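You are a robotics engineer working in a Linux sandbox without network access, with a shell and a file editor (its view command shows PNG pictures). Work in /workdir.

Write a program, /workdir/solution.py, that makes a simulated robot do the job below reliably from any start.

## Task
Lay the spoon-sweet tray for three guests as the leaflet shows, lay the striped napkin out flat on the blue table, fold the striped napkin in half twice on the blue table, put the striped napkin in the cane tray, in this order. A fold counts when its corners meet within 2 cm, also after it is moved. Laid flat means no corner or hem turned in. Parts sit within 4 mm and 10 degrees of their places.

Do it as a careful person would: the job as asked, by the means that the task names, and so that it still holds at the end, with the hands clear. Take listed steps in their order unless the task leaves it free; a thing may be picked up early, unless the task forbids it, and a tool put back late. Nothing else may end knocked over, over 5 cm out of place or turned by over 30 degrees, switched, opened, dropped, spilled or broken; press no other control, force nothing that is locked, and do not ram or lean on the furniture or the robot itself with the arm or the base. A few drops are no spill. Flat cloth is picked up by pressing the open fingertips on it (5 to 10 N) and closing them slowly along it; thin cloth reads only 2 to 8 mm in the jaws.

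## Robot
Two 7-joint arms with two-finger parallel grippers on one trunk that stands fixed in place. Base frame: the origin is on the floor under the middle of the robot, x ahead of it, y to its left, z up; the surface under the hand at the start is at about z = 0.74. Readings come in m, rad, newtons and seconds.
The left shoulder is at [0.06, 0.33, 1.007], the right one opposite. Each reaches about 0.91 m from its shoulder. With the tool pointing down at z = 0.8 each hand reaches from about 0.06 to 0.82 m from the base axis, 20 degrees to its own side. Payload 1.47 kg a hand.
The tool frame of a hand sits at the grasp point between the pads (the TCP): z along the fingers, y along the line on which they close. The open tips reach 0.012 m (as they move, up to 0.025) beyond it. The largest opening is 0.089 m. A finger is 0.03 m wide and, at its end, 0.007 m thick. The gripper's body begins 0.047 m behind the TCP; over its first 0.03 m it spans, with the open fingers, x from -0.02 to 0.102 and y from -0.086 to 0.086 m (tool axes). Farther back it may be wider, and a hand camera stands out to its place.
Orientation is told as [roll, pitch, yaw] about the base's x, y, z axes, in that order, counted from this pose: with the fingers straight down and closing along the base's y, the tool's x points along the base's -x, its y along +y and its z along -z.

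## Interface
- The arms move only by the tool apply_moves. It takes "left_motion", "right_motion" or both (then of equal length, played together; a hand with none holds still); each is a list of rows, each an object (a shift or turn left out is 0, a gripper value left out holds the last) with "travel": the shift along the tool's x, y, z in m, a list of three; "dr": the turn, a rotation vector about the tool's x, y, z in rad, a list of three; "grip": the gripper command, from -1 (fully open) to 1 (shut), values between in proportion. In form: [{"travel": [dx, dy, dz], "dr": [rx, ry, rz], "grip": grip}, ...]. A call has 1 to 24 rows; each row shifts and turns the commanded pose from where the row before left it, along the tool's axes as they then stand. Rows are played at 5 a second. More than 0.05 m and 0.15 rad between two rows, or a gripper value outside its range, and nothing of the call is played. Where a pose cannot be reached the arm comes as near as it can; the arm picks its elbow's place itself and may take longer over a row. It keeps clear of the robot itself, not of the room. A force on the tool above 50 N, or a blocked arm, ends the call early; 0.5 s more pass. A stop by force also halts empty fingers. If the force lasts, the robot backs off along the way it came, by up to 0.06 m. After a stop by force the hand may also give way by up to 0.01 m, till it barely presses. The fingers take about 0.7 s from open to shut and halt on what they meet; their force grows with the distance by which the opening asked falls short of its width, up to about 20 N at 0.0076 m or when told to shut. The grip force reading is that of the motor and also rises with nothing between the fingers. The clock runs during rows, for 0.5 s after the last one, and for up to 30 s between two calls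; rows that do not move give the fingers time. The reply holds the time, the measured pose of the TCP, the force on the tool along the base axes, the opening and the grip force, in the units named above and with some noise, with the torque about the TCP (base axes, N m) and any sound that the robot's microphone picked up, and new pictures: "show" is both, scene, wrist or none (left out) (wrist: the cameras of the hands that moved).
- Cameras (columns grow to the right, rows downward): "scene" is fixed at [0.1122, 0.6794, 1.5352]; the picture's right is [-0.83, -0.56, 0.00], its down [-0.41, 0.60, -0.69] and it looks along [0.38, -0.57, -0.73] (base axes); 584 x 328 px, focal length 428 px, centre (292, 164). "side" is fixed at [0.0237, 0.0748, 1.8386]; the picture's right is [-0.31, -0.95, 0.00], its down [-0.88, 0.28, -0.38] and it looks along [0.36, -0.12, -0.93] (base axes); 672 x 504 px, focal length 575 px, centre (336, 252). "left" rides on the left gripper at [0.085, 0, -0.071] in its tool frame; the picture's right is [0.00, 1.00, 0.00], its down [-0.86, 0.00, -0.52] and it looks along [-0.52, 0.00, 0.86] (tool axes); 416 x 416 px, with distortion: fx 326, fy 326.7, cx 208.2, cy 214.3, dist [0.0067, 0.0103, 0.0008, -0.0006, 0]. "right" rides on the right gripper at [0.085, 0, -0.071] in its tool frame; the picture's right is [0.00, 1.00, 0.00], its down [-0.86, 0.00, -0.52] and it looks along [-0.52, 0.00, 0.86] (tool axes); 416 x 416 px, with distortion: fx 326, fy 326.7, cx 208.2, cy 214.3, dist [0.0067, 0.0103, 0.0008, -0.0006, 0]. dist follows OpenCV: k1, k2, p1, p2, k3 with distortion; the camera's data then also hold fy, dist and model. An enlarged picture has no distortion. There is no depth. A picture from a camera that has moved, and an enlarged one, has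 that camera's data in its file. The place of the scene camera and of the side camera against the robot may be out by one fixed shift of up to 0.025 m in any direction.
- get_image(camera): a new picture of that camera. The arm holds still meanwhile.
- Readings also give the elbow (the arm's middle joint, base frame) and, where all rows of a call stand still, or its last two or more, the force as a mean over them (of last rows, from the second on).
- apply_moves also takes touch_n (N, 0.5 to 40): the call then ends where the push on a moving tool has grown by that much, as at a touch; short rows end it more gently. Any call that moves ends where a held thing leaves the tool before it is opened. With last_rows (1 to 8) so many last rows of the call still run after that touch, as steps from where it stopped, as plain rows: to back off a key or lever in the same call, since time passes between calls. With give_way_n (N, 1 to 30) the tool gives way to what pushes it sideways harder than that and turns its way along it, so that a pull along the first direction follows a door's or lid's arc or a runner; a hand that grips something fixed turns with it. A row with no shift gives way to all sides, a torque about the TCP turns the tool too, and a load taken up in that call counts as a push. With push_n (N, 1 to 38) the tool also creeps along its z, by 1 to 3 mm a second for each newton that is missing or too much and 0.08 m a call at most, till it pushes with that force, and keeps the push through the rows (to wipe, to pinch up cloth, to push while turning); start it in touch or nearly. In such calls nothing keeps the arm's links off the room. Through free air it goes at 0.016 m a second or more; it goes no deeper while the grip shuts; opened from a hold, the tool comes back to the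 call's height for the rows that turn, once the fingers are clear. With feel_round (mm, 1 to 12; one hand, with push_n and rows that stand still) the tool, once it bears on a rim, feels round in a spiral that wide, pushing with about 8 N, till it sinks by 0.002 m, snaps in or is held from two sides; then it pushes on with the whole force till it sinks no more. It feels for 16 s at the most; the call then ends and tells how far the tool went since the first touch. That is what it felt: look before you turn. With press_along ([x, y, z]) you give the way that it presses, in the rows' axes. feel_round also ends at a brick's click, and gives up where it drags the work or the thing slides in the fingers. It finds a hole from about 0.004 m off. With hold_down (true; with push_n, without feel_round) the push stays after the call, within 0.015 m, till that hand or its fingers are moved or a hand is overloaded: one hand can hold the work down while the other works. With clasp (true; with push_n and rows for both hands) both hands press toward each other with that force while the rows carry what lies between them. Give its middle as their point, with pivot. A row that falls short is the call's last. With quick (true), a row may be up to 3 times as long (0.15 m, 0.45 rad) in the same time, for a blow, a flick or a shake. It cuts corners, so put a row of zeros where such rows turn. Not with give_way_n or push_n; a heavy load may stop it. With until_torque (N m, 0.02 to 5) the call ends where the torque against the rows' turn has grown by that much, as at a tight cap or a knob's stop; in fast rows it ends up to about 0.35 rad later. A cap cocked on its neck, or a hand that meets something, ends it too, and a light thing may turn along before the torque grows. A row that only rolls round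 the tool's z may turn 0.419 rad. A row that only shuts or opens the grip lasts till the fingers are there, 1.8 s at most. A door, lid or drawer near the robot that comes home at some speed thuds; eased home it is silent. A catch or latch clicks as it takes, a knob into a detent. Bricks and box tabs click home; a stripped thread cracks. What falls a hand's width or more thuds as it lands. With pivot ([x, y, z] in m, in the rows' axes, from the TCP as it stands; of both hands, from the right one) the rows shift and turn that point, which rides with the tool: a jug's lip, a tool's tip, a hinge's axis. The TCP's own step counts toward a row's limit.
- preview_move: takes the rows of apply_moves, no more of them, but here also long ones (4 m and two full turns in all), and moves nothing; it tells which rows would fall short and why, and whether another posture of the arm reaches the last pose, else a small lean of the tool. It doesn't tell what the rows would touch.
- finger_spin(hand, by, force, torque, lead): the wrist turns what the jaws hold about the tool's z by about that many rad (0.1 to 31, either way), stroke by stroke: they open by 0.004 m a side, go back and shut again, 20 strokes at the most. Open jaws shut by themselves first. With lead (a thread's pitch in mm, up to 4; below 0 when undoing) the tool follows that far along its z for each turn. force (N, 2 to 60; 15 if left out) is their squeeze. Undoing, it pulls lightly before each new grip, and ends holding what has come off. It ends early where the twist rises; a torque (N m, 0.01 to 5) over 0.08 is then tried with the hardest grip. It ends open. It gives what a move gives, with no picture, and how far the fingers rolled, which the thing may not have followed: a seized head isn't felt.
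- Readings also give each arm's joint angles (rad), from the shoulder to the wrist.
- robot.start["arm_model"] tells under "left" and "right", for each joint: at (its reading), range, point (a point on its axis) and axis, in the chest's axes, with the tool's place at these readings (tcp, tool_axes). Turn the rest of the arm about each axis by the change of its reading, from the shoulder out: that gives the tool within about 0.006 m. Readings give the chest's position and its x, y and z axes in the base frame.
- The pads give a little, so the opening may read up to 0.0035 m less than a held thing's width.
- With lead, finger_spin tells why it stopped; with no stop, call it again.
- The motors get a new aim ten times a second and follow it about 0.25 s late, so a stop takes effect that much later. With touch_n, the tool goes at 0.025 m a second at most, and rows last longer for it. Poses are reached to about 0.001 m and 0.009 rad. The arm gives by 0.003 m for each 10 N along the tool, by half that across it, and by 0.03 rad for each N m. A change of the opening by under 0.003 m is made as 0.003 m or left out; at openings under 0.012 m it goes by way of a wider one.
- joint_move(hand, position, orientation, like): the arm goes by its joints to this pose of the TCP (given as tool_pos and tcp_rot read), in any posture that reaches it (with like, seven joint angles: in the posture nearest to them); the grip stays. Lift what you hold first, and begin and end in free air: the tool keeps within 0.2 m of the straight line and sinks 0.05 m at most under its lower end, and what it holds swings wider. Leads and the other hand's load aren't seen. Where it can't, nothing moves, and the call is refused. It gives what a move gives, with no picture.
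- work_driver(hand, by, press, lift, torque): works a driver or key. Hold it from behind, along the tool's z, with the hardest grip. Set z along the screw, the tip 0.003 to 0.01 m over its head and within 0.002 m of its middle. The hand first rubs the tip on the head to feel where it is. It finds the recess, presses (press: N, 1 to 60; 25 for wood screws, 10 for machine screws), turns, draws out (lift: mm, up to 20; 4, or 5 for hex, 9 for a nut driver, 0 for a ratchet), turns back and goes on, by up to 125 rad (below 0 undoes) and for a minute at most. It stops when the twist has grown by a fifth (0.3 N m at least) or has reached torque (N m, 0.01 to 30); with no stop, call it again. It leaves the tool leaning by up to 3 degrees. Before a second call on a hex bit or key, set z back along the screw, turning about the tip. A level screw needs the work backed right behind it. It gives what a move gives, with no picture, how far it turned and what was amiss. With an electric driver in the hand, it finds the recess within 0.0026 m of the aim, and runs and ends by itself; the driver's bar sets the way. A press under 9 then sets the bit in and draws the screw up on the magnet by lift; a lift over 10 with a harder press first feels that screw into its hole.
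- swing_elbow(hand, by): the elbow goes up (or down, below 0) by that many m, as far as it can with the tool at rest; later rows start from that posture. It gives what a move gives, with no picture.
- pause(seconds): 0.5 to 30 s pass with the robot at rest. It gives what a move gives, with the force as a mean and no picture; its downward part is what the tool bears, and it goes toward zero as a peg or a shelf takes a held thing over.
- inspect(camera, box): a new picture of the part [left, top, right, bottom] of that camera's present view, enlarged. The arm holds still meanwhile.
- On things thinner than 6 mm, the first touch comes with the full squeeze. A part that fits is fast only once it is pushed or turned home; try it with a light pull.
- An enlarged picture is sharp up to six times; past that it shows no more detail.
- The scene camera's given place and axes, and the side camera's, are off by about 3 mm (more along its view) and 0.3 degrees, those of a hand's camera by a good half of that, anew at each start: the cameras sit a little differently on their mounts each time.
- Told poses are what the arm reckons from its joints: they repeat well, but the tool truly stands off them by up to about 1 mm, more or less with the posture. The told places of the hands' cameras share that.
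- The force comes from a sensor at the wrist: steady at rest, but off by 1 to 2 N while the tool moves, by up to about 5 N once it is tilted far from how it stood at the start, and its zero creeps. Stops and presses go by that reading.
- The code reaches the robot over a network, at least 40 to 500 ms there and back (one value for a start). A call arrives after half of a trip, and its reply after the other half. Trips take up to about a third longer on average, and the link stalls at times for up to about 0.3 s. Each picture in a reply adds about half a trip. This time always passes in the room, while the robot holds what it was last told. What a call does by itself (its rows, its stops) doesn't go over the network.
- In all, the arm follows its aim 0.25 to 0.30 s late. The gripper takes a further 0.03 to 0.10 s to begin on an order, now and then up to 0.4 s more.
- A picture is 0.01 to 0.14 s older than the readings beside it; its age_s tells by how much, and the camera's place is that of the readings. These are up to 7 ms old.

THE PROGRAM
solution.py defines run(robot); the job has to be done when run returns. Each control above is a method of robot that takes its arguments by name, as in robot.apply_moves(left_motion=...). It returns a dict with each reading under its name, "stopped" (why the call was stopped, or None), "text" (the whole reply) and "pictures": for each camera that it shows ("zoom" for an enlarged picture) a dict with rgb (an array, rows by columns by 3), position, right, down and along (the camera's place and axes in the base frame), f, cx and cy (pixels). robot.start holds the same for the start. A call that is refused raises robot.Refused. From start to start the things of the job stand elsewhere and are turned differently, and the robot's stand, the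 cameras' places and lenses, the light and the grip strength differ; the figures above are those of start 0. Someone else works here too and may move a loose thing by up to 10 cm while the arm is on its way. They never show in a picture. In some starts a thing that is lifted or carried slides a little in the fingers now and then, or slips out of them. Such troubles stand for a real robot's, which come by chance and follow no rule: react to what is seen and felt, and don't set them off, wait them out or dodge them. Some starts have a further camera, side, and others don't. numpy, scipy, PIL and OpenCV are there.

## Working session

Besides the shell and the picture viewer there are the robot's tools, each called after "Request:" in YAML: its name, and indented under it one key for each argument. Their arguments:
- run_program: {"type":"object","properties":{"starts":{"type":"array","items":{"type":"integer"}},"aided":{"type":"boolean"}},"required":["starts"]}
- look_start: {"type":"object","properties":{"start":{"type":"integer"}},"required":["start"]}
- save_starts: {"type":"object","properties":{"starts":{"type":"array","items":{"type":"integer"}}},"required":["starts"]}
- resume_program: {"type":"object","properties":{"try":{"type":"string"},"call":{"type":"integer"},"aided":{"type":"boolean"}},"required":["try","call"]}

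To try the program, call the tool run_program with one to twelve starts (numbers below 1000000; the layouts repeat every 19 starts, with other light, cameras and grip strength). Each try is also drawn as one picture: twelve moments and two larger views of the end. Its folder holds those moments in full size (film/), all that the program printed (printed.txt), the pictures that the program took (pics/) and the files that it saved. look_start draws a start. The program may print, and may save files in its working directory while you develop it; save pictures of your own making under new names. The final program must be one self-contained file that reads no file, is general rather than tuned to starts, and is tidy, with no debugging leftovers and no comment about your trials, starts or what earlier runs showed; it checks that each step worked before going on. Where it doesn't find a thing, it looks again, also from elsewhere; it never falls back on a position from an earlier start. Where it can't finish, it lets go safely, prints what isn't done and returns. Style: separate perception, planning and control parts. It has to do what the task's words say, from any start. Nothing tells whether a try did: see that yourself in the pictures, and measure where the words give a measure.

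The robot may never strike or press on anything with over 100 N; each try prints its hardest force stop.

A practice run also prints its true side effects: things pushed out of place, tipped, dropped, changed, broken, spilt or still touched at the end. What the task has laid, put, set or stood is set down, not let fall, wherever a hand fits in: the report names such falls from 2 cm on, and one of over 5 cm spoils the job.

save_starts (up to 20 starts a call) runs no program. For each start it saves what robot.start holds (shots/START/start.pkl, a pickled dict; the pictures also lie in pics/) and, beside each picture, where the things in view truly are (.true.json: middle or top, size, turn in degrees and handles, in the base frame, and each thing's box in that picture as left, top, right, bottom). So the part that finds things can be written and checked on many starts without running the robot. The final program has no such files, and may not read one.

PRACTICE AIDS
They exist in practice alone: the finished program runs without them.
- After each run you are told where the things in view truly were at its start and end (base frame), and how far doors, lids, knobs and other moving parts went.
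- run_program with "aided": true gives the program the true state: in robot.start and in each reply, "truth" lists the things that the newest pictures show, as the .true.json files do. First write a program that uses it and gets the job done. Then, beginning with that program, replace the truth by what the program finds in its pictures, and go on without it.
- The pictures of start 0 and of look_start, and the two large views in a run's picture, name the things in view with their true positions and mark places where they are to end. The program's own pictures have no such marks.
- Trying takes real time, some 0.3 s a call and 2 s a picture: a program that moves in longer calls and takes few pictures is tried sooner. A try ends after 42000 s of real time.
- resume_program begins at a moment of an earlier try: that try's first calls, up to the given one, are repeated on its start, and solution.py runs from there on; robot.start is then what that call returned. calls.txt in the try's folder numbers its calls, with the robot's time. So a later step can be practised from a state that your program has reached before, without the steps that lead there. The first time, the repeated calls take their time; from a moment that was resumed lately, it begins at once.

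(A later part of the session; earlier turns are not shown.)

```bash
cd /workdir; cat dev/t5.py; cat dev/raw.py; cat dev/lib.py
```

```text
# offline: Cloth on SNAP pictures: t5.py cols size run:names
import sys,re,time; sys.path.insert(0,'/workdir/dev')
from lib import *
def scene_of(d):
    f=d+'/scene.pk'; S=Scene()
    if os.path.exists(f): S.__dict__.update(pickle.load(open(f,'rb')))
    else:
        S.survey([load(p) for p in sorted(glob.glob(d+'/c*.pkl'))[:10]]); pickle.dump(S.__dict__,open(f,'wb'))
    return S
def draw(v,c,truth,label,size,marks=()):
    g=Grid.around(c.centre if c.found else c.grid.xy.mean((0,1)),0.19,0.19*2/size)
    o=cv2.remap(v.picture['rgb'],v.project(lifted(g.xy,0.001)).astype(np.float32),None,cv2.INTER_LINEAR)[size-1::-1,size-1::-1].copy()
    def px(p): q=size-1-(np.array(p[:2])-g.low)/g.cell; return (int(round(q[1])),int(round(q[0])))
    if c.found:
        for t in c.tips(): cv2.line(o,px(t.xy),px(t.xy+0.012*t.outward),(255,255,255),1); cv2.putText(o,'%.1f %.2f'%(t.turn,t.likeness),px(t.xy+0.02*t.outward+[0,0.03]),0,0.36,(255,255,255),1)
        label+=' s%.2f m%.0f%s'%(c.share,1000*min(c.misshape(s) for s in ((.27,.27),(.27,.135),(.135,.135))),'' if c.whole else ' CUT')
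    if truth:
        for i,p in enumerate(truth['own_corners']): cv2.circle(o,px(p),3,(255,255,0),1); cv2.putText(o,'%d'%i,px(np.add(p[:2],[-0.012,0])),0,0.36,(255,255,0),1)
        label+=' T%.2f'%truth['lies_open']
    for P in marks: cv2.polylines(o,[np.array([px(p) for p in P])],False,(0,255,0),1)
    cv2.putText(o,label,(3,13),0,0.4,(255,255,255),1)
    return o
if __name__=='__main__':
    cols,size=int(sys.argv[1]),int(sys.argv[2]); T=[]
    for a in sys.argv[3:]:
        pat,names=a.split(':')
        for d in sorted(glob.glob(f'/workdir/runs/{pat}'),key=lambda s:int(s.split('start')[-1])):
            S=scene_of(d); S.basket=None if 0 else S.basket
            for nm,n in [l.split()[1:3] for l in open(d+'/log.txt') if l.startswith('SNAP') and re.fullmatch(names,l.split()[1])]:
                v=load(f'{d}/c{int(n):03d}.pkl'); t=[t for t in v.truth if t['name']=='striped napkin'][0]
                k=[t for t in v.truth if t['name']=='cane tray']
                if k: S.basket.xy=np.array((k[0].get('top') or k[0]['centre'])[:2])
                t0=time.time(); c=Cloth([v],Grid.around(t['centre'][:2],0.28,0.001),S); T.append(draw(v,c,t,d.split('start')[-1]+' '+nm,size)); t1=time.time()-t0
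    print(t1); montage(T,cols)
# raw.py cols size 'run*:nameregex' ... : raw SNAP pictures
import sys,re,glob,pickle,cv2,numpy as np
cols,size=int(sys.argv[1]),int(sys.argv[2]); T=[]
for a in sys.argv[3:]:
    pat,names=a.split(':')
    for d in sorted(glob.glob(f'/workdir/runs/{pat}')):
        L=[('',n) for n in names.split(',')] if names[0].isdigit() else [l.split()[1:3] for l in open(d+'/log.txt') if l.startswith('SNAP') and re.fullmatch(names,l.split()[1])]
        for nm,n in L:
            o=cv2.resize(pickle.load(open(f'{d}/c{int(n):03d}.pkl','rb'))['rgb'],(size,size),interpolation=cv2.INTER_AREA); cv2.putText(o,d.split('/')[-1][:12]+' '+nm+' #'+n,(3,13),0,0.42,(255,255,0),1); T.append(o)
while len(T)%cols: T.append(T[0]*0)
cv2.imwrite('/workdir/v/a.png',np.vstack([np.hstack(T[i:i+cols]) for i in range(0,len(T),cols)])[...,::-1])
import glob,pickle,sys,os
_src=''.join(open(f).read() for f in sorted(glob.glob('/workdir/dev/p[0-9]*.py'),key=lambda f:f.replace('_','0')))
def note(*a): print(*a)
exec(compile(_src,'src','exec'))
np.set_printoptions(precision=4,suppress=True,linewidth=200)
def load(f,mount=np.zeros(6)):
    p=pickle.load(open(f,'rb')); h=p['camera']
    class R: start=p['readings']
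    A=Arms(R); v=View(p,h,A.pose(h),A.opening(h),mount); v.file=f; v.truth=p['truth']; return v
def views(d,mount=np.zeros(6)): return [load(f,mount) for f in sorted(glob.glob(f'/workdir/runs/{d}/c*.pkl'))]
def known(V,name):
    o={}
    for v in V:
        for t in v.truth or []:
            if t['name']==name and 'centre' in t: o[tuple(t['centre'])]=t
    return list(o.values())
def montage(T,cols,out='/workdir/v/a.png'):
    T=list(T)
    while len(T)%cols: T.append(T[0]*0)
    cv2.imwrite(out,np.vstack([np.hstack(T[i:i+cols]) for i in range(0,len(T),cols)])[...,::-1])
def plane(v,o,a,b,ha,hb,res,step=0.01,grid=0.3):
    S,T=np.meshgrid(np.arange(-ha,ha,res),np.arange(hb,-hb,-res))
    uv=v.project(np.array(o)+S[...,None]*np.array(a)+T[...,None]*np.array(b)).astype(np.float32)
    im=cv2.remap(v.picture['rgb'],uv,None,cv2.INTER_CUBIC); ov=im.copy()
    for k in range(-40,41):
        u=int(round((k*step+ha)/res)); w=int(round((hb-k*step)/res)); col=(255,0,0) if k==0 else (255,255,0) if k%5==0 else (255,255,255)
        cv2.line(ov,(u,0),(u,5000),col,1); cv2.line(ov,(0,w),(5000,w),col,1)
    return cv2.addWeighted(im,1-grid,ov,grid,0)
def overlay(v,things,scale=1.0,label=''):
    im=v.picture['rgb'].copy(); im[v.clear==0]=(im[v.clear==0]*0.6+(0,0,60)).astype(np.uint8); im=cv2.resize(im,None,fx=scale,fy=scale,interpolation=cv2.INTER_CUBIC if scale>=1 else cv2.INTER_AREA)
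    for t in things:
        (pts,nrm,h,rays),n=sight_edges(v,t,0.002); r=misfit(v,(pts,nrm,h,rays),t)
        for e in t.kind.edges:
            P=t.outward(e.points); N=e.normals@turn2(t.yaw).T; H=t.lift+e.height
            for u in v.project(lifted(P,H)): cv2.circle(im,tuple(((u+0.5)*scale).astype(int).tolist()),1,(255,0,0),-1)
        for u,a in zip(v.project(lifted(t.outward(pts),h+t.lift)),r): cv2.circle(im,tuple(((u+0.5)*scale).astype(int).tolist()),1,(0,255,0) if abs(a)<1.5 else (255,255,0),-1)
    cv2.putText(im,v.file.split('/')[-1][:-4]+' '+label,(4,14),0,0.45,(255,255,0),1)
    return im
def refreshes(d,pat='*'):
    out=[]
    for f in sorted(glob.glob(f'/workdir/runs/{d}/f[0-9]*_{pat}.pk')):
        r=pickle.load(open(f,'rb')); v=load(f'/workdir/runs/{d}/c{r["n"]:03d}.pkl'); v.eye,v.axes=r['eye'],r['axes']
        m=copy.copy(v); m.clear=np.unpackbits(r['clear'])[:416*416].reshape(416,416); r['v'],r['m']=v,m; r['chain']=v.picture['chain']; out.append(r)
    return out
KINDS={k.name:k for k in (TRAY,JAR,GLASS,DISH,BLOCK,BASKET)}
```

```bash
cd /workdir; OMP_NUM_THREADS=1 python3 dev/raw.py 4 416 '031_start160:416,431' '031_start164:384,401' '031_start163:461,475' '031_start167:510,526' '031_start166:375,394' '031_start165:620,637'
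```

```text
(no output)
```

View /workdir/v/a.png

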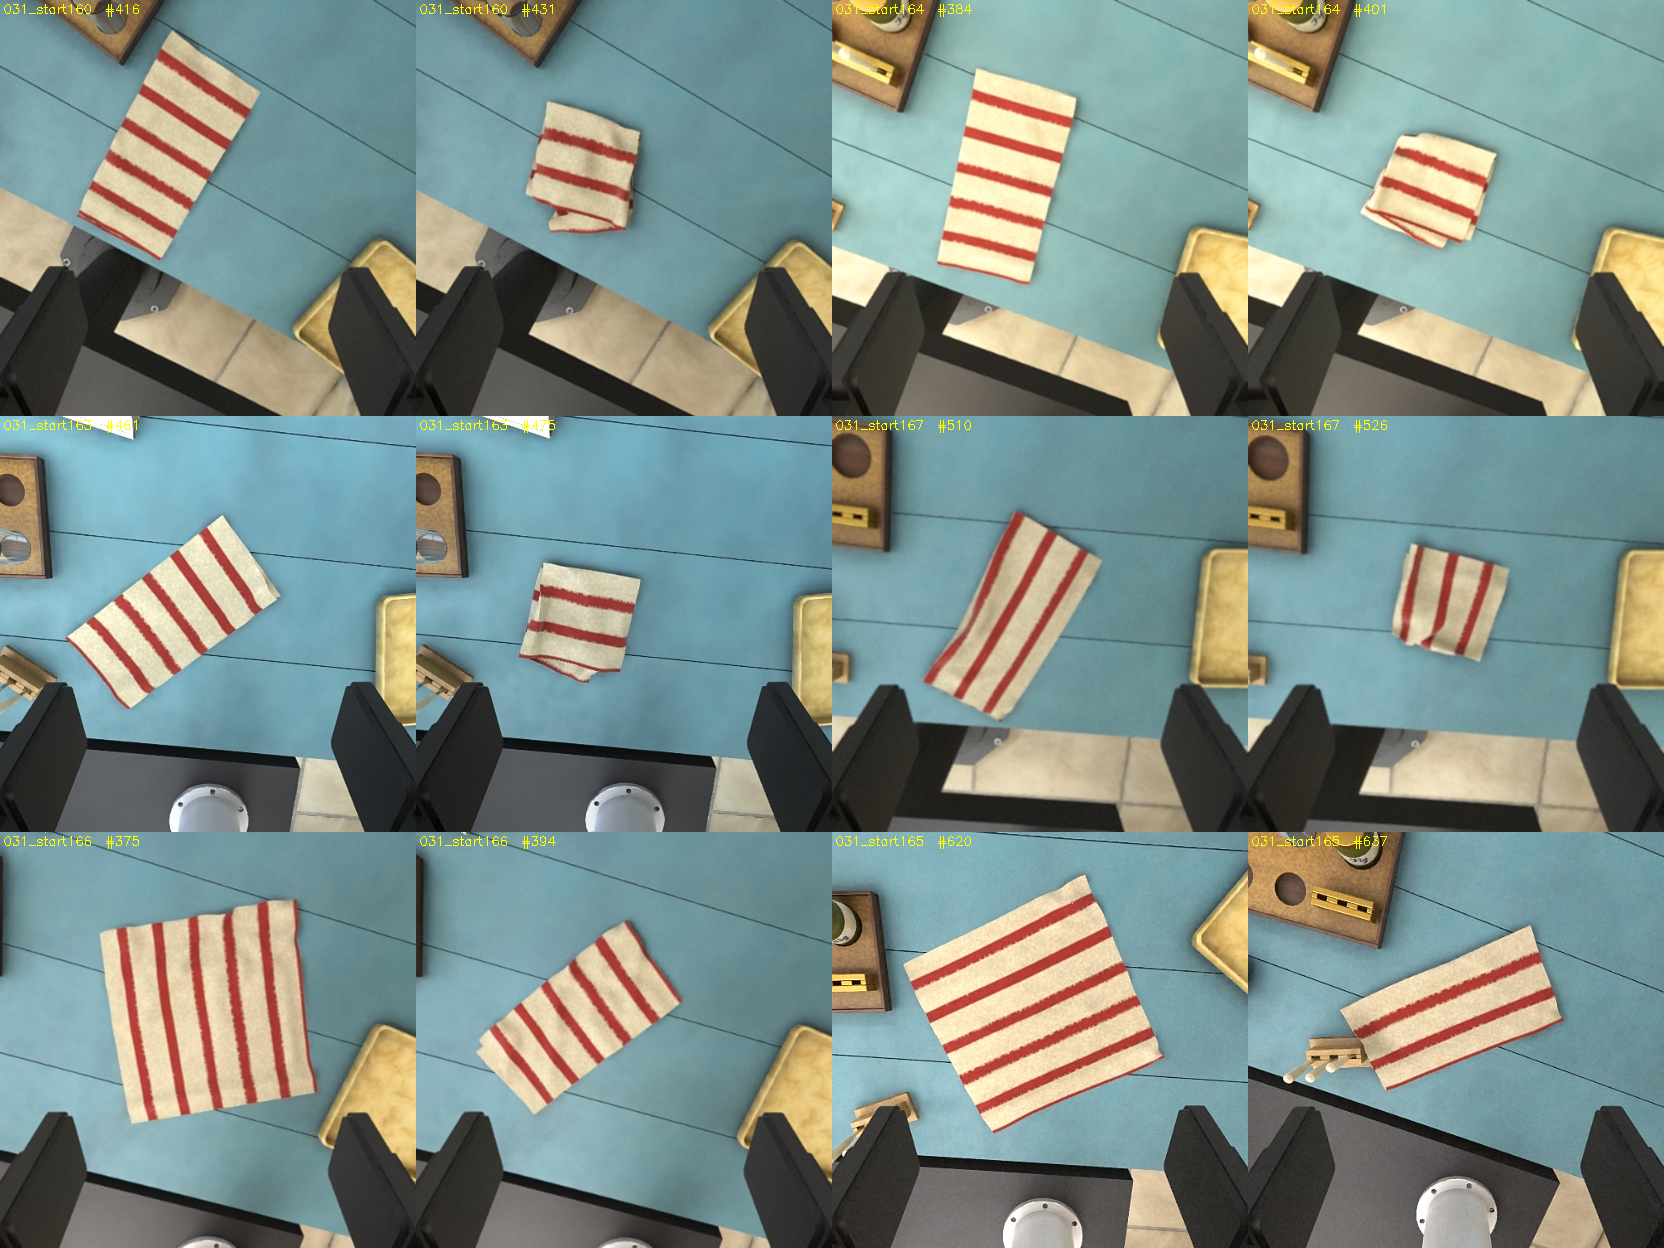

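```bash
cd /workdir; cat dev/xd.py; for d in runs/02[2-5]*; do echo "== $d"; grep -v "^  #" $d/log.txt | cut -c1-160 | head -30; done; for d in runs/026*; do echo "== $d"; grep -A2 "^FOLD" $d/log.txt | grep -v "^  #" | cut -c1-150; grep -v "^  #\|^EDGE\|^SPAN" $d/log.txt | grep -A2 "^FOLD" | cut -c1-150; done
```

```text
# (mode, opening, push, rows, inset/outside, tilt)
TESTS = [[('along', 0.06, 8, 8, 0.01, 0), ('along', 0.075, 8, 12, 0.012, 0), ('along', 0.044, 18, 8, 0.01, 0)],
         [('along', 0.06, 3, 20, 0.012, 0), ('along', 0.05, 8, 8, 0.0, 0), ('along', 0.06, 18, 20, 0.02, 0)],
         [('plow', 0.06, 8, 10, 0.006, 0.0), ('plow', 0.06, 8, 10, 0.006, 0.08), ('plow', 0.04, 8, 10, 0.006, 0.15)],
         [('plowc', 0.06, 8, 10, 0.006, 0.05), ('plow', 0.05, 6, 10, 0.006, 0.4), ('plow', 0.075, 8, 12, 0.006, 0.05)]]
def run(robot):
    x = Y(robot); B, A, S = x.bench, x.arms, x.scene; V = ticket(); note('VARIANT', V)
    x.snap('right', 'start'); C = x.C[:, :2]; L, R = (C[2] + C[3]) / 2, (C[0] + C[1]) / 2; uu = unit(L - R); ff = turn2(-np.pi / 2) @ uu
    for s, (mode, w, push, rows, inset, tilt) in zip((0.0, -0.075, 0.075), TESTS[V]):
        H = (L + R) / 2 + s * uu
        if mode == 'along': P = wound('right', Pose(lifted(H - inset * ff, 0.025), bearing(ff) + np.pi)); shift = np.zeros(2)
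        else:
            P = wound('right', Pose(lifted(H + (inset - w / 2 + 0.025 * tilt) * ff, 0.025), bearing(uu) + np.pi, -ff * tilt)); shift = -ff * w / 2 * (mode == 'plow')
        B.travel('right', P.at_height(0.07), w); A.go('right', P.at_height(0.036 + w * tilt / 2), speed=0.12); A.go('right', P.at_height(0.005), speed=0.02, touch_n=2)
        x.ramp({'right': shift}, 0.0, rows, push_n=push)
        for k in range(3):
            if A.squeeze('right') < 10: A.set_opening(['right'], 0.0, rows=3, push_n=push)
        w0 = A.opening('right'); A.go('right', A.pose('right').moved(up=0.025), speed=0.08); note('TEST', mode, w, push, rows, inset, tilt, 'width', w0, A.opening('right'))
        x.snap('right', 'up')
        x.unpinch({'right': -shift}, w, push=push / 2); A.go('right', A.pose('right').moved(up=0.08))
    x.look('right', (L + R) / 2 - 0.06 * ff, 0.4, 'end')
== runs/022_start3
VARIANT 0
SNAP start 1 right 0.51 [3. 2. 1. 1.]
TEST along 0.06 8 8 0.01 0 width 0.0027 0.0027
SNAP up 7 right 0.44 [3. 1. 1. 1.]
TEST along 0.075 8 12 0.012 0 width 0.0101 0.0101
SNAP up 16 right 0.44 [1. 1. 1. 1.]
TEST along 0.044 18 8 0.01 0 width 0.0062 0.0027
SNAP up 25 right 0.44 [2. 1. 7. 2.]
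SNAP end 30 right 0.47 [2. 1. 1. 1.]
== runs/023_start3
VARIANT 1
SNAP start 1 right 0.51 [3. 2. 1. 1.]
TEST along 0.06 3 20 0.012 0 width 0.0031 0.0031
SNAP up 10 right 0.44 [4. 1. 1. 1.]
TEST along 0.05 8 8 0.0 0 width 0.0101 0.0097
SNAP up 19 right 0.47 [1. 1. 1. 1.]
TEST along 0.06 18 20 0.02 0 width 0.0074 0.007
SNAP up 28 right 0.44 [ 1.  1. 17.  4.]
SNAP end 33 right 0.47 [1. 1. 1. 1.]
== runs/024_start3
VARIANT 2
SNAP start 1 right 0.51 [3. 2. 1. 1.]
TEST plow 0.06 8 10 0.006 0.0 width 0.0039 0.0039
SNAP up 8 right 0.4 [1. 1. 1. 0.]
TEST plow 0.06 8 10 0.006 0.08 width 0.007 0.0031
SNAP up 17 right 0.41 [ 3. 16.  1.  0.]
TEST plow 0.04 8 10 0.006 0.15 width 0.0031 0.0031
SNAP up 29 right 0.41 [ 1.  1. 31. 15.]
SNAP end 34 right 0.45 [1. 1. 1. 1.]
== runs/025_start3
VARIANT 3
SNAP start 1 right 0.51 [3. 2. 1. 1.]
TEST plowc 0.06 8 10 0.006 0.05 width 0.0101 0.0097
SNAP up 7 right 0.45 [1. 1. 1. 1.]
TEST plow 0.05 6 10 0.006 0.4 width 0.0 0.0
SNAP up 17 right 0.49 [1. 2. 1. 1.]
TEST plow 0.075 8 12 0.006 0.05 width 0.002 0.0016
SNAP up 27 right 0.47 [ 1.  2. 11.  1.]
SNAP end 32 right 0.49 [1. 1. 2. 1.]
== runs/026_start150
== runs/026_start151
FOLD Line(0.480 -0.306 y0.60 s0.258 h0.100 t0.0) Line(0.420 -0.285 y0.85 s0.255 h0.008 t0.7) 0.0134
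--
FOLD Line(0.468 -0.229 y-0.82 s0.128 h0.100 t0.0) Line(0.417 -0.215 y-0.82 s0.125 h0.008 t0.0) 0.0145
FOLD Line(0.480 -0.306 y0.60 s0.258 h0.100 t0.0) Line(0.420 -0.285 y0.85 s0.255 h0.008 t0.7) 0.0134
PINCH {'right': 0.0019, 'left': 0.0019} 0.0134
TRACE short
--
FOLD Line(0.468 -0.229 y-0.82 s0.128 h0.100 t0.0) Line(0.417 -0.215 y-0.82 s0.125 h0.008 t0.0) 0.0145
PINCH {'right': 0.0015, 'left': 0.0043} 0.0145
SNAP view 183 share 0.28 mis [147, 130, 20] T 0.26 [6, 15, 18, 21, 17, 23] z [1 6 1 1]
== runs/026_start152
== runs/026_start153
FOLD Line(0.534 -0.214 y0.46 s0.258 h0.100 t0.0) Line(0.473 -0.163 y1.21 s0.255 h0.008 t0.7) 0.0094
FOLD Line(0.534 -0.214 y0.46 s0.258 h0.100 t0.0) Line(0.473 -0.163 y1.21 s0.255 h0.008 t0.7) 0.0094
PINCH {'right': 0.0071, 'left': 0.002} 0.0094
SNAP view 162 share 0.46 mis [191, 59, 137] T 0.44 [6, 238, 11, 225, 234, 230] z [12 12 81 73]
== runs/026_start154
FOLD Line(0.479 -0.229 y0.51 s0.257 h0.100 t0.0) Line(0.417 -0.163 y1.01 s0.254 h0.008 t0.7) 0.0096
--
FOLD Line(0.442 -0.120 y-0.55 s0.116 h0.100 t0.0) Line(0.418 -0.137 y-0.55 s0.113 h0.008 t0.0) 0.0029
FOLD Line(0.479 -0.229 y0.51 s0.257 h0.100 t0.0) Line(0.417 -0.163 y1.01 s0.254 h0.008 t0.7) 0.0096
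PINCH {'right': 0.002, 'left': 0.002} 0.0096
SNAP view 180 share 0.46 mis [154, 77, 141] T 0.48 [46, 236, 7, 263, 269, 231] z [24 11  1  5]
FOLD Line(0.442 -0.120 y-0.55 s0.116 h0.100 t0.0) Line(0.418 -0.137 y-0.55 s0.113 h0.008 t0.0) 0.0029
PINCH {'right': 0.0017, 'left': 0.0063} 0.0029
SNAP view 196 share 0.27 mis [141, 140, 30] T 0.25 [6, 18, 10, 16, 13, 19] z [1 5 1 8]
== runs/026_start155
== runs/026_start156
== runs/026_start157
FOLD Line(0.447 -0.241 y0.52 s0.252 h0.100 t0.0) Line(0.396 -0.226 y1.02 s0.249 h0.008 t0.7) 0.011
--
FOLD Line(0.430 -0.164 y-0.60 s0.127 h0.100 t0.0) Line(0.446 -0.157 y-0.10 s0.124 h0.008 t-0.5) 0.0137
FOLD Line(0.447 -0.241 y0.52 s0.252 h0.100 t0.0) Line(0.396 -0.226 y1.02 s0.249 h0.008 t0.7) 0.011
PINCH {'right': 0.002, 'left': 0.002} 0.011
TRACE short
--
FOLD Line(0.430 -0.164 y-0.60 s0.127 h0.100 t0.0) Line(0.446 -0.157 y-0.10 s0.124 h0.008 t-0.5) 0.0137
PINCH {'right': 0.0025, 'left': 0.0035} 0.0137
SNAP view 210 share 0.27 mis [136, 134, 5] T 0.26 [9, 9, 11, 3, 9, 12] z [ 2  5 11  1]
```

```bash
cd /workdir; OMP_NUM_THREADS=1 python3 dev/raw.py 4 416 '031_start168:553,658' '031_start169:357,448' '031_start170:620,662' '031_start160:486,543' '031_start163:392,430' '031_start167:437,456'
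```

```text
(no output)
```

View /workdir/v/a.png

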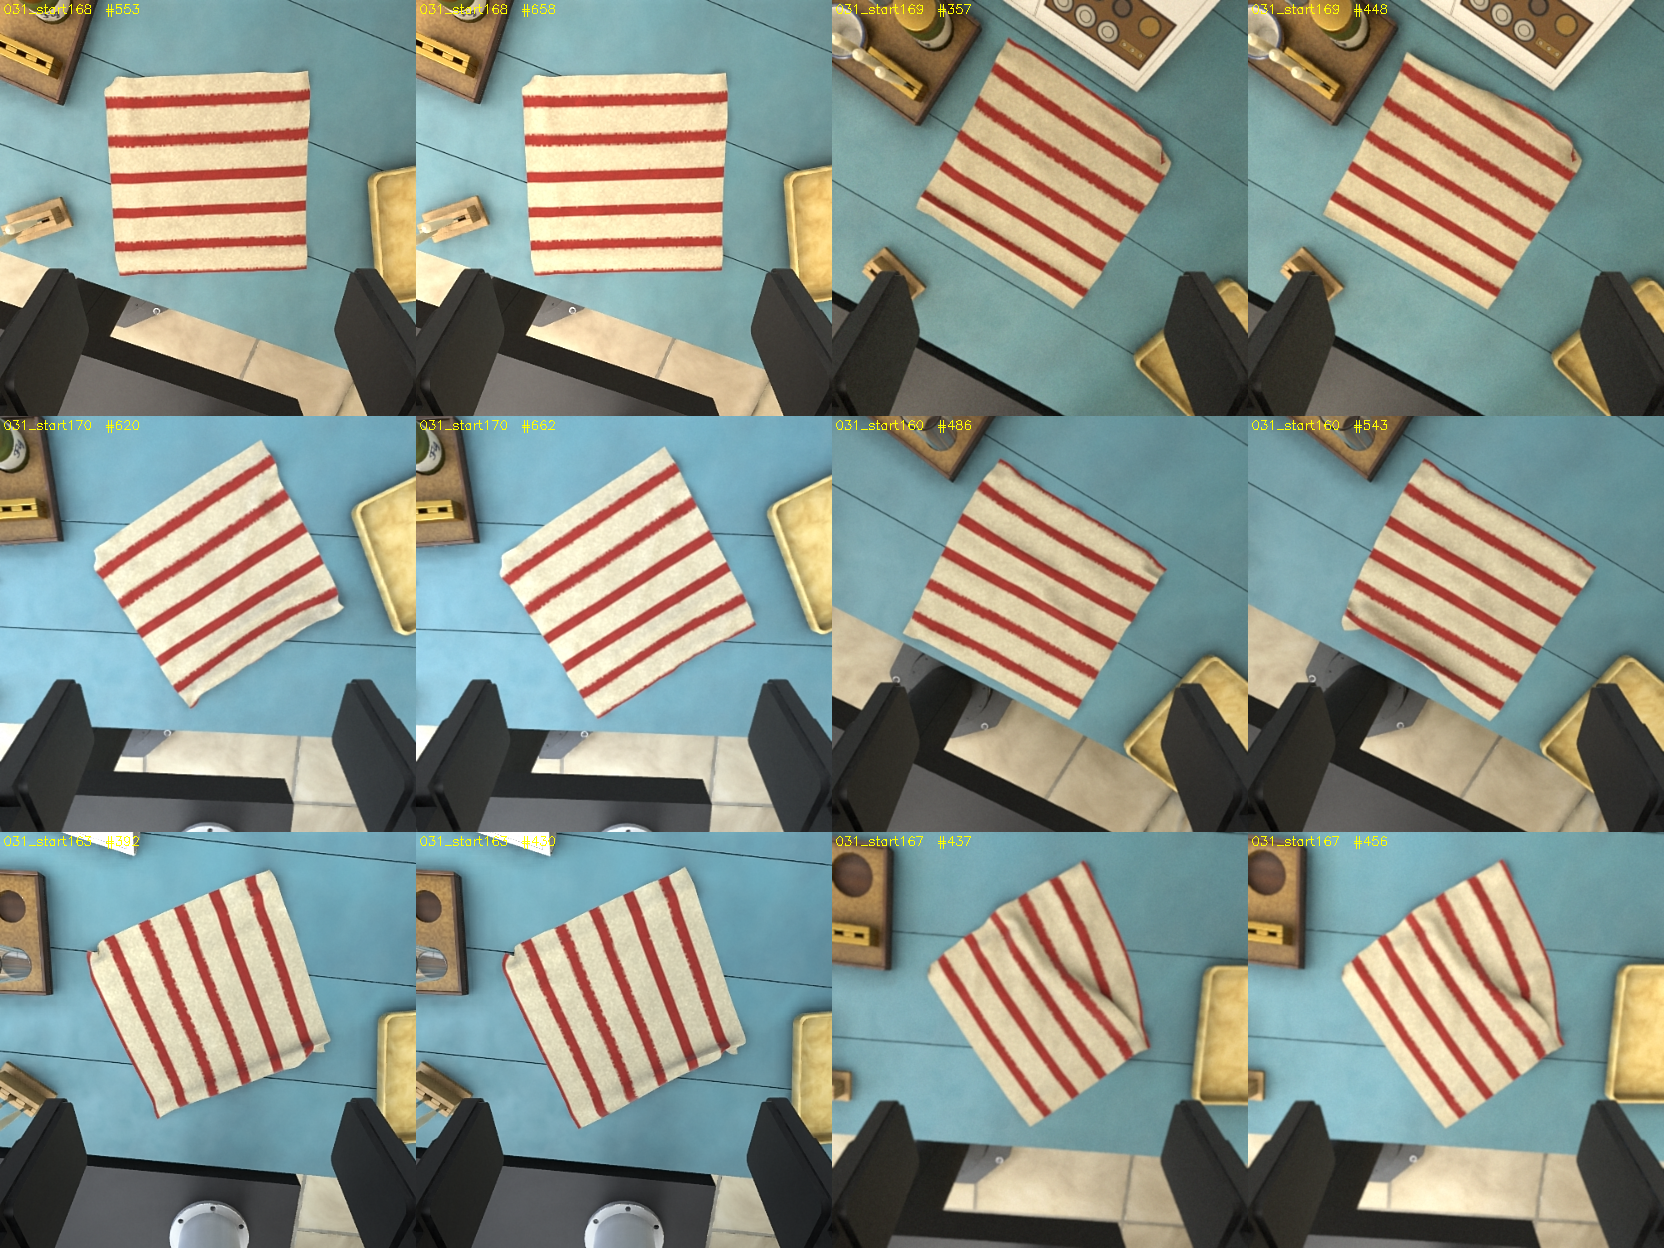

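```bash
cd /workdir; for s in 163 165 166 167 168 170; do echo "=== $s"; grep -B7 -m2 "^SETBACK it slipped" runs/031_start$s/log.txt >/dev/null; awk '/check_hold/ && /rest/{for(i=NR-4;i<NR;i++)print L[i]; print; print "--"} {L[NR]=$0}' runs/031_start$s/log.txt | cut -c1-250; done
```

```text
=== 163
  #43 t102/153 settle<pick<seat_part L P(0.3355 0.0693 h0.0548 y2.36 l-0.00,0.00) F[0.2,-0.2,-0.4] w0.0648 g0
  #44 t103/154 settle<pick<seat_part L P(0.3356 0.0693 h0.0548 y2.36 l-0.00,0.00) F[0.2,-0.1,-0.4] w0.0648 g0
  #45 t105/156 set_opening<pick<seat_part L P(0.3359 0.0700 h0.0551 y2.36 l0.00,-0.00) F[0.3,0.2,-0.5] w0.0480 g21
  #46 t107/157 put<seat_part<persist L P(0.3360 0.0695 h0.0995 y2.36 l0.00,-0.00) F[0.0,0.0,-0.7] w0.0396 g0 stopped in row 3 (left hand): the held thing left the tool; the commanded p
  #47 t108/158 rest<check_hold<put L P(0.3362 0.0695 h0.0998 y2.36 l0.00,-0.00) F[0.0,-0.1,-0.7] w0.0396 g0 R P(0.2494 -0.6202 h0.3608 y2.20 l0.00,0.00) F[0.0,-0.1,0.0] w0.0888 g0
--
=== 165
  #95 t194/227 settle<pick<seat_part L P(0.4732 0.3513 h0.0703 y3.23 l-0.00,0.00) F[0.0,-0.2,0.1] w0.0640 g0
  #96 t201/232 set_opening<pick<seat_part L P(0.4733 0.3512 h0.0705 y3.23 l-0.00,0.00) F[-0.2,-0.7,0.3] w0.0473 g20
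  #97 t203/234 put<seat_part<persist L P(0.4730 0.3504 h0.1142 y3.23 l-0.00,0.00) F[-0.5,-0.3,-0.7] w0.0473 g20
  #98 t205/236 travel<aim<put L P(0.4800 0.2597 h0.1652 y2.85 l0.00,0.01) F[-0.9,-0.2,0.0] w0.0385 g0 stopped in row 6 (left hand): the held thing left the tool; the commanded p
  #99 t206/237 rest<check_hold<aim L P(0.4800 0.2596 h0.1653 y2.85 l0.00,0.01) F[-0.7,-0.1,0.2] w0.0396 g0 R P(0.2529 -0.6201 h0.3621 y2.20 l-0.01,-0.00) F[0.0,0.1,0.1] w0.0563 g0
--
  #340 t628/645 settle<pick<seat_part L P(0.6069 0.4219 h0.0703 y3.31 l0.00,-0.00) F[0.0,-0.1,-0.7] w0.0640 g0
  #341 t630/646 set_opening<pick<seat_part L P(0.6069 0.4219 h0.0703 y3.31 l0.00,-0.00) F[-0.1,-0.2,-0.2] w0.0451 g20
  #342 t631/648 put<seat_part<persist L P(0.6059 0.4217 h0.1149 y3.31 l-0.00,-0.00) F[-0.1,0.0,-1.3] w0.0451 g21
  #343 t633/650 travel<aim<put L P(0.5547 0.2755 h0.1648 y2.80 l-0.00,-0.00) F[-0.5,0.3,-0.2] w0.0385 g0 stopped in row 7 (left hand): the held thing left the tool; the commanded p
  #344 t635/651 rest<check_hold<aim L P(0.5551 0.2760 h0.1650 y2.80 l-0.00,-0.00) F[-0.1,0.0,-0.1] w0.0385 g0 R P(0.2494 -0.6201 h0.3608 y2.20 l-0.00,-0.00) F[0.5,0.2,0.1] w0.0889 g0
--
=== 166
  #71 t152/198 pick<seat_part<persist L P(0.3340 0.2654 h0.0703 y2.88 l-0.00,-0.00) F[-0.3,0.1,0.1] w0.0635 g0
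  #72 t154/198 settle<pick<seat_part L P(0.3338 0.2655 h0.0703 y2.88 l-0.00,-0.00) F[0.1,0.2,0.1] w0.0635 g0
  #73 t157/200 set_opening<pick<seat_part L P(0.3334 0.2645 h0.0703 y2.88 l-0.00,0.00) F[-1.2,0.3,2.9] w0.0461 g23
  #74 t158/202 put<seat_part<persist L P(0.3338 0.2650 h0.1152 y2.88 l0.00,-0.00) F[0.1,0.1,0.1] w0.0364 g0 stopped in row 3 (left hand): the held thing left the tool; the commanded p
  #75 t160/203 rest<check_hold<put L P(0.3339 0.2651 h0.1151 y2.88 l-0.00,-0.00) F[0.2,0.3,0.0] w0.0383 g0 R P(0.2491 -0.6193 h0.3614 y2.20 l-0.00,-0.00) F[0.1,-0.1,0.0] w0.0887 g0
--
=== 167
  #64 t122/173 pick<seat_part<persist L P(0.6202 0.3044 h0.0957 y2.53 l0.17,-0.11) F[-0.2,0.1,0.3] w0.0648 g0
  #65 t125/174 pick<seat_part<persist L P(0.6203 0.3050 h0.0547 y2.53 l0.17,-0.12) F[0.1,0.0,0.4] w0.0648 g0
  #66 t127/175 set_opening<pick<seat_part L P(0.6203 0.3055 h0.0544 y2.53 l0.16,-0.12) F[0.6,-0.3,0.3] w0.0484 g24
  #67 t128/176 put<seat_part<persist L P(0.6201 0.3052 h0.0997 y2.53 l0.16,-0.12) F[0.0,0.4,0.1] w0.0400 g0 stopped in row 3 (left hand): the held thing left the tool; the commanded p
  #68 t129/177 rest<check_hold<put L P(0.6200 0.3051 h0.0997 y2.53 l0.16,-0.12) F[0.0,0.2,0.3] w0.0400 g0 R P(0.2524 -0.6204 h0.3589 y2.21 l-0.00,0.01) F[0.2,-0.3,0.3] w0.0888 g0
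--
=== 168
  #66 t116/173 settle<pick<seat_part L P(0.4514 0.3032 h0.0701 y3.05 l-0.00,0.00) F[0.3,0.0,-0.1] w0.0636 g0
  #67 t119/175 set_opening<pick<seat_part L P(0.4514 0.3032 h0.0702 y3.05 l-0.00,0.00) F[0.3,0.1,-0.2] w0.0452 g18
  #68 t120/176 put<seat_part<persist L P(0.4508 0.3032 h0.1152 y3.05 l-0.00,0.00) F[0.2,-0.1,-1.4] w0.0452 g19
  #69 t122/178 travel<aim<put L P(0.6184 0.1621 h0.1451 y2.33 l-0.00,0.00) F[-0.1,0.4,-0.2] w0.0384 g0 stopped in row 7 (left hand): the held thing left the tool; the commanded p
  #70 t124/179 rest<check_hold<aim L P(0.6184 0.1620 h0.1450 y2.33 l0.00,0.00) F[-0.1,0.4,-0.1] w0.0384 g0 R P(0.2511 -0.6195 h0.3603 y2.20 l-0.01,0.00) F[0.4,0.2,0.7] w0.0888 g0
--
=== 170
  #287 t411/463 settle<pick<stand_fork L P(0.3291 0.0240 h0.1049 y1.67 l0.00,0.00) F[0.3,0.4,-0.1] w0.0305 g0
  #288 t413/464 set_opening<pick<stand_fork L P(0.3294 0.0241 h0.1047 y1.67 l0.00,0.00) F[0.2,0.5,0.3] w0.0105 g28
  #289 t414/465 put<stand_fork<persist L P(0.3292 0.0237 h0.1502 y1.67 l0.00,0.00) F[0.3,0.1,-0.1] w0.0105 g28
  #290 t416/467 travel<aim<put L P(0.5062 -0.0336 h0.2394 y1.68 l-0.01,0.00) F[0.6,0.2,-0.3] w0.0000 g23 heard: thud stopped in row 8 (left hand): the held thing left the tool; the commanded p
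  #291 t417/468 rest<check_hold<aim L P(0.5057 -0.0342 h0.2390 y1.68 l-0.00,0.00) F[0.3,0.4,0.0] w0.0000 g23 R P(0.2490 -0.6202 h0.3613 y2.20 l-0.00,-0.00) F[0.1,0.3,0.6] w0.0887 g0
--
```

```bash
cd /workdir; cat dev/p1_geometry.py dev/p3_planning.py
```

```text
"""Lays the spoon-sweet tray, then spreads, folds and stows the striped napkin."""
import copy
import itertools
from dataclasses import dataclass, field, replace

import cv2
import numpy as np
from scipy import ndimage, optimize
from scipy.spatial.transform import Rotation

# ======================================================================================
# Geometry
# ======================================================================================

TABLE_Z = 0.74
HANDS = ("left", "right")
SIDE = {"left": 1, "right": -1}
SHOULDER = {"left": np.array([0.06, 0.33, 1.007]), "right": np.array([0.06, -0.33, 1.007])}
TOOL_DOWN = np.diag([-1.0, 1.0, -1.0])
CAMERA_AT = np.array([0.085, 0.0, -0.071])
CAMERA_PITCH = 0.543
MAX_OPENING = 0.0887
UP = np.array([0.0, 0.0, 1.0])


class Trouble(Exception):
    """A step that cannot be completed."""


def wrap(angle, period=2 * np.pi):
    return (angle + period / 2) % period - period / 2


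def unit(v):
    v = np.asarray(v, float)
    return v / max(np.linalg.norm(v), 1e-12)


def heading(angle):
    return np.array([np.cos(angle), np.sin(angle)])


def bearing(v):
    return float(np.arctan2(v[1], v[0]))


def turn2(angle):
    c, s = np.cos(angle), np.sin(angle)
    return np.array([[c, -s], [s, c]])


def dist(a, b):
    return float(np.linalg.norm(np.asarray(a, float) - np.asarray(b, float)))


def lifted(xy, height):
    """Table points raised to a height over the table top."""
    xy = np.asarray(xy, float)[..., :2]
    z = np.broadcast_to(TABLE_Z + np.asarray(height, float), xy.shape[:-1])
    return np.concatenate([xy, z[..., None]], -1)


def rotation(vector):
    return cv2.Rodrigues(np.asarray(vector, float))[0]


class Pose:
    """A tool pose: place, turn about the vertical, and the way the fingers lean from straight down."""

    def __init__(self, p, yaw=0.0, lean=(0.0, 0.0)):
        self.p, self.yaw, self.lean = np.array(p, float), float(yaw), np.array(lean, float)
        self.R = rotation([self.lean[1], -self.lean[0], 0.0]) @ rotation([0.0, 0.0, self.yaw]) @ TOOL_DOWN

    @staticmethod
    def from_axes(p, R, near_yaw):
        z = R[:, 2]
        lean = unit(z[:2]) * np.arctan2(np.hypot(z[0], z[1]), -z[2])
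        upright = rotation([lean[1], -lean[0], 0.0]).T @ R @ TOOL_DOWN
        return Pose(p, near_yaw + wrap(bearing(upright[:, 0]) - near_yaw), lean)

    @property
    def xy(self):
        return self.p[:2]

    @property
    def height(self):
        return self.p[2] - TABLE_Z

    def at(self, p):
        return Pose(p, self.yaw, self.lean)

    def moved(self, xy=(0.0, 0.0), up=0.0):
        return self.at(self.p + [xy[0], xy[1], up])

    def at_height(self, height):
        return self.at(lifted(self.p, height))

    def mix(self, other, t):
        return Pose(self.p + (other.p - self.p) * t, self.yaw + (other.yaw - self.yaw) * t,
                    self.lean + (other.lean - self.lean) * t)


def arm_links(hand, pose):
    """With the elbow up: the wrist's place from the shoulder, and the ways of the forearm and of the link after it."""
    z = pose.R[:, 2]
    flange = pose.p - 0.247 * z - SHOULDER[hand]
    out = unit([flange[0], flange[1], 0.0])
    link = unit(out - (out @ z) * z)
    for _ in range(4):
        wrist = flange - 0.076 * link
        span = np.linalg.norm(wrist)
        ahead = wrist / span
        upward = unit(UP - ahead[2] * ahead)
        dip = np.arccos(np.clip((0.3512 ** 2 + span ** 2 - 0.2977 ** 2) / (2 * 0.3512 * span), -1, 1)) + 0.2225
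        forearm = np.cos(dip) * ahead - np.sin(dip) * upward
        link = unit(forearm - (forearm @ z) * z)
    return wrist, forearm, link


def arm_posture(hand, pose):
    """The distance from shoulder to wrist, the wrist's bend, and the tool's turn on the wrist."""
    wrist, forearm, link = arm_links(hand, pose)
    bend = np.arccos(np.clip(forearm @ pose.R[:, 2], -1, 1)) * np.sign(link[:2] @ wrist[:2])
    turn = np.arctan2(link @ -pose.R[:, 1], link @ -pose.R[:, 0]) % (2 * np.pi)
    return np.linalg.norm(wrist), bend, turn


def arms_apart(poses):
    """The room between the two arms, from the shoulders to the hands' cameras."""
    points, radii = [], np.array([0.115, 0.1, 0.09] + [0.055] * 7 + [0.05, 0.045, 0.025])
    for hand in HANDS:
        pose, (wrist, forearm, _) = poses[hand], arm_links(hand, poses[hand])
        points.append(np.vstack([SHOULDER[hand] + np.outer((0.0, 0.33, 0.66), wrist - 0.28 * forearm),
                                 SHOULDER[hand] + wrist - np.outer((0.28, 0.21, 0.14, 0.07, 0.0), forearm),
                                 pose.p - np.outer((0.247, 0.18, 0.12, 0.07), pose.R[:, 2]), pose.p + pose.R @ CAMERA_AT]))
    return (np.linalg.norm(points[0][:, None] - points[1], axis=-1) - radii[:, None] - radii).min()


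def reach_margin(hand, pose):
    """Positive where the arm takes the pose with room to spare; roughly in metres."""
    span, bend, turn = arm_posture(hand, pose)
    return min(0.638 - span, span - 0.165, 0.1 * (bend - 0.2), 0.1 * (np.pi - 0.35 - abs(turn - np.pi)))


def wound(hand, pose):
    """The same pose, with its yaw counted on the branch that the wrist's last joint can follow."""
    ahead = bearing(pose.p - 0.2 * pose.R[:, 2] - SHOULDER[hand])
    near = ahead + arm_posture(hand, pose)[2]
    return Pose(pose.p, near + wrap(pose.yaw - near), pose.lean)


def viewing_pose(target, distance, yaw, slant, row=0.0):
    """The tool pose whose camera sees a point from that distance, `slant` off the vertical toward `yaw`,
    `row` rad above the picture's middle."""
    pose = Pose([0, 0, 0], yaw, heading(yaw) * (slant + row - CAMERA_PITCH))
    sight = np.append(heading(yaw) * np.sin(slant), -np.cos(slant))
    return pose.at(np.asarray(target, float) - distance * sight - pose.R @ CAMERA_AT)


def tip_length(opening):
    """How far the fingertips reach beyond the TCP."""
    return float(np.interp(opening, [0.0, 0.02, 0.04, 0.05, 0.062, 0.075, MAX_OPENING],
                           [0.0248, 0.025, 0.024, 0.0228, 0.0208, 0.0175, 0.012]))


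# ======================================================================================
# Planning
# ======================================================================================

PARKED = {"left": Pose([0.25, 0.62, 1.10], 4.1), "right": Pose([0.25, -0.62, 1.10], 2.2)}
SURVEY_SPOTS = {"left": [(0.38, 0.32), (0.38, 0.08), (0.62, 0.08), (0.62, 0.32), (0.62, 0.55), (0.38, 0.55)],
                "right": [(0.38, -0.45), (0.62, -0.45), (0.62, -0.18), (0.38, -0.18)]}
TILTS = (0.0, -0.2, 0.2, -0.4, 0.4, -0.55)
TILT_COST = 5.0


@dataclass
class Grip:
    """How a kind is held: its width, the room left on each side before and after, and how high the fingertips are."""
    width: float
    room_before: float
    room_after: float
    tips_at: float

    def opening(self, room):
        return self.width + 2 * room

    def holds(self, opening):
        return abs(opening - self.width + 0.0015) < 0.004


GRIPS = {"jar": Grip(0.049, 0.008, 0.004, 0.032), "glass": Grip(0.0475, 0.008, 0.004, 0.047),
         "dish": Grip(0.058, 0.007, 0.003, 0.018), "fork": Grip(0.0105, 0.01, 0.007, 0.072)}


def hand_points(opening):
    """Points on the outside of fingers, gripper, camera and wrist, in the tool's frame."""
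    tip = tip_length(opening)
    points = [(x, side * min(opening / 2 + out, 0.086), tip - back) for side in (-1, 1) for x in (-0.015, 0, 0.015)
              for out, back in ((0, 0), (0.007, 0), (0.013, 0.01), (0.013, 0.025), (0.014, 0.04),
                                (0.022, 0.052), (0.034, 0.064), (0.048, 0.078))]
    points += [(x, y, -0.047) for x in (-0.022, 0, 0.022) for y in np.linspace(-0.05, 0.05, 5)]
    points += [(x, y, z) for x, z in ((-0.046, -0.07), (0.068, -0.06), (0.09, -0.052), (0.103, -0.075))
               for y in (-0.018, 0, 0.018)]
    points += [(*(0.055 * heading(angle)), z) for angle in np.arange(8) * np.pi / 4 for z in (-0.11, -0.17, -0.24)]
    return np.array(points)


def clearance(poses, body, solids):
    """For each pose, the least distance from points that ride with the tool to the solids."""
    points = np.array([pose.p + body @ pose.R.T for pose in poses])
    least = np.full(len(poses), 1.0)
    for solid in solids:
        if solid.gap(np.array([pose.xy for pose in poses])).min() > 0.2:
            continue
        gap, over = solid.gap(points), points[..., 2] - TABLE_Z - solid.lift - solid.kind.height
        apart = np.hypot(np.maximum(gap, 0), np.maximum(over, 0)) + np.minimum(np.maximum(gap, over), 0)
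        least = np.minimum(least, apart.min(1))
    return least


def apart_from(solids, thing):
    """The solids without the thing itself, what it stands on, and the forks in its row."""
    return [solid for solid in solids if solid.gap(thing.xy) > (0.05 if solid.kind is thing.kind is FORK else 0)]


def grasp_pose(thing, yaw, tilt):
    grip = GRIPS[thing.kind.name]
    rise = (tip_length(grip.width) if abs(tilt) < 0.3 or grip.tips_at < 0.02 else 0.018) * np.cos(tilt)
    rise += 0.015 * abs(np.sin(tilt)) * (grip.tips_at < 0.02)
    return Pose(lifted(thing.xy, thing.lift + grip.tips_at + rise), yaw, heading(yaw) * tilt)


def best_grasp(hand, thing, tilt, room, solids):
    """The cheapest way to have the open jaws around a thing, and its cost."""
    yaws = thing.yaw + np.arange(0, 2 * np.pi, np.pi if thing.kind is FORK else np.pi / 36)
    poses = [grasp_pose(thing, yaw, tilt) for yaw in yaws]
    reach = np.array([min(reach_margin(hand, pose), reach_margin(hand, pose.moved(up=0.11))) for pose in poses])
    clear = clearance(poses, hand_points(GRIPS[thing.kind.name].opening(room)), apart_from(solids, thing))
    twist = np.array([abs(arm_posture(hand, pose)[2] - np.pi) for pose in poses])
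    in_row = [solid.xy - thing.xy for solid in solids if solid.kind is thing.kind is FORK and dist(solid.xy, thing.xy) < 0.06]
    hidden = np.array([any(offset @ heading(yaw) < -0.01 for offset in in_row) for yaw in yaws])
    cost = (2e4 * np.maximum(0.015 - clear, 0) ** 2 + 50 * (clear < 0.001) + 40 * np.maximum(0.03 - reach, 0)
            + 1000 * (reach < 0) + 0.1 * twist + TILT_COST * abs(tilt) + 2 * hidden)
    return poses[cost.argmin()], cost.min()


@dataclass
class Transfer:
    hand: str
    tilt: float
    pick: Pose
    place: Pose
    cost: float


def plan_transfer(part, goal, solids, hands=HANDS):
    """Chooses the hand, its tilt, and how it stands at a part and at the part's goal."""
    grip, plans = GRIPS[part.kind.name], []
    for tilt in TILTS:
        if plans and min(plan.cost for plan in plans) < 2 * TILT_COST * abs(tilt):
            continue
        for hand in hands:
            pick, pick_cost = best_grasp(hand, part, tilt, grip.room_before, solids)
            place, place_cost = best_grasp(hand, goal, tilt, grip.room_after, apart_from(solids, part))
            plans.append(Transfer(hand, tilt, pick, place, pick_cost + place_cost + 0.3 * (hand == "right")))
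    return min(plans, key=lambda plan: plan.cost)


def plan_route(hand, start, goal, body, solids, margin=0.02):
    """Poses that lead up, across and down, no higher than the things in between ask for."""
    goal = wound(hand, goal)
    count = int(max(dist(start.xy, goal.xy) / 0.02, abs(goal.yaw - start.yaw) / 0.2)) + 2
    line = [start.mix(goal, t) for t in np.linspace(0, 1, count)]
    nearest = min(0.26, *(dist(pose.xy, SHOULDER[hand][:2]) for pose in (start, goal)))
    for i, pose in enumerate(line):
        out = pose.xy - SHOULDER[hand][:2]
        line[i] = pose.moved(unit(out) * max(nearest - np.linalg.norm(out), 0))
    height = min(start.height, goal.height)
    while height < 0.36 and clearance([pose.at_height(height) for pose in line], body, solids).min() < margin:
        height += 0.01
    first, last = max(start.height, height), max(goal.height, height)
    across = [line[i].at_height(first + (last - first) * i / (count - 1)) for i in (*range(0, count - 1, 6), count - 1)]
    return across + [goal]


def survey_pose(hand, spot, slant):
    return viewing_pose(lifted(spot, 0), 0.47, bearing(spot - SHOULDER[hand][:2]) + np.pi, slant, 0.08)


def calibration_poses(hand, tray, solids):
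    """Upright poses over the tray, at two heights and turned both ways."""
    out = tray.xy - SHOULDER[hand][:2]
    for radius, low in itertools.product(np.arange(min(np.linalg.norm(out), 0.68), 0.3, -0.01), (0.11, 0.15, 0.19)):
        spot = SHOULDER[hand][:2] + unit(out) * radius
        poses = [Pose(lifted(spot, low + rise), bearing(out) + turn * np.pi)
                 for turn, rise in ((0.5, 0.13), (0.5, 0.0), (1.0, 0.0), (1.5, 0.0), (1.5, 0.13))]
        if (min(reach_margin(hand, pose) for pose in poses) > 0.01
                and clearance(poses, hand_points(MAX_OPENING), solids).min() > 0.015):
            break
    return poses
```

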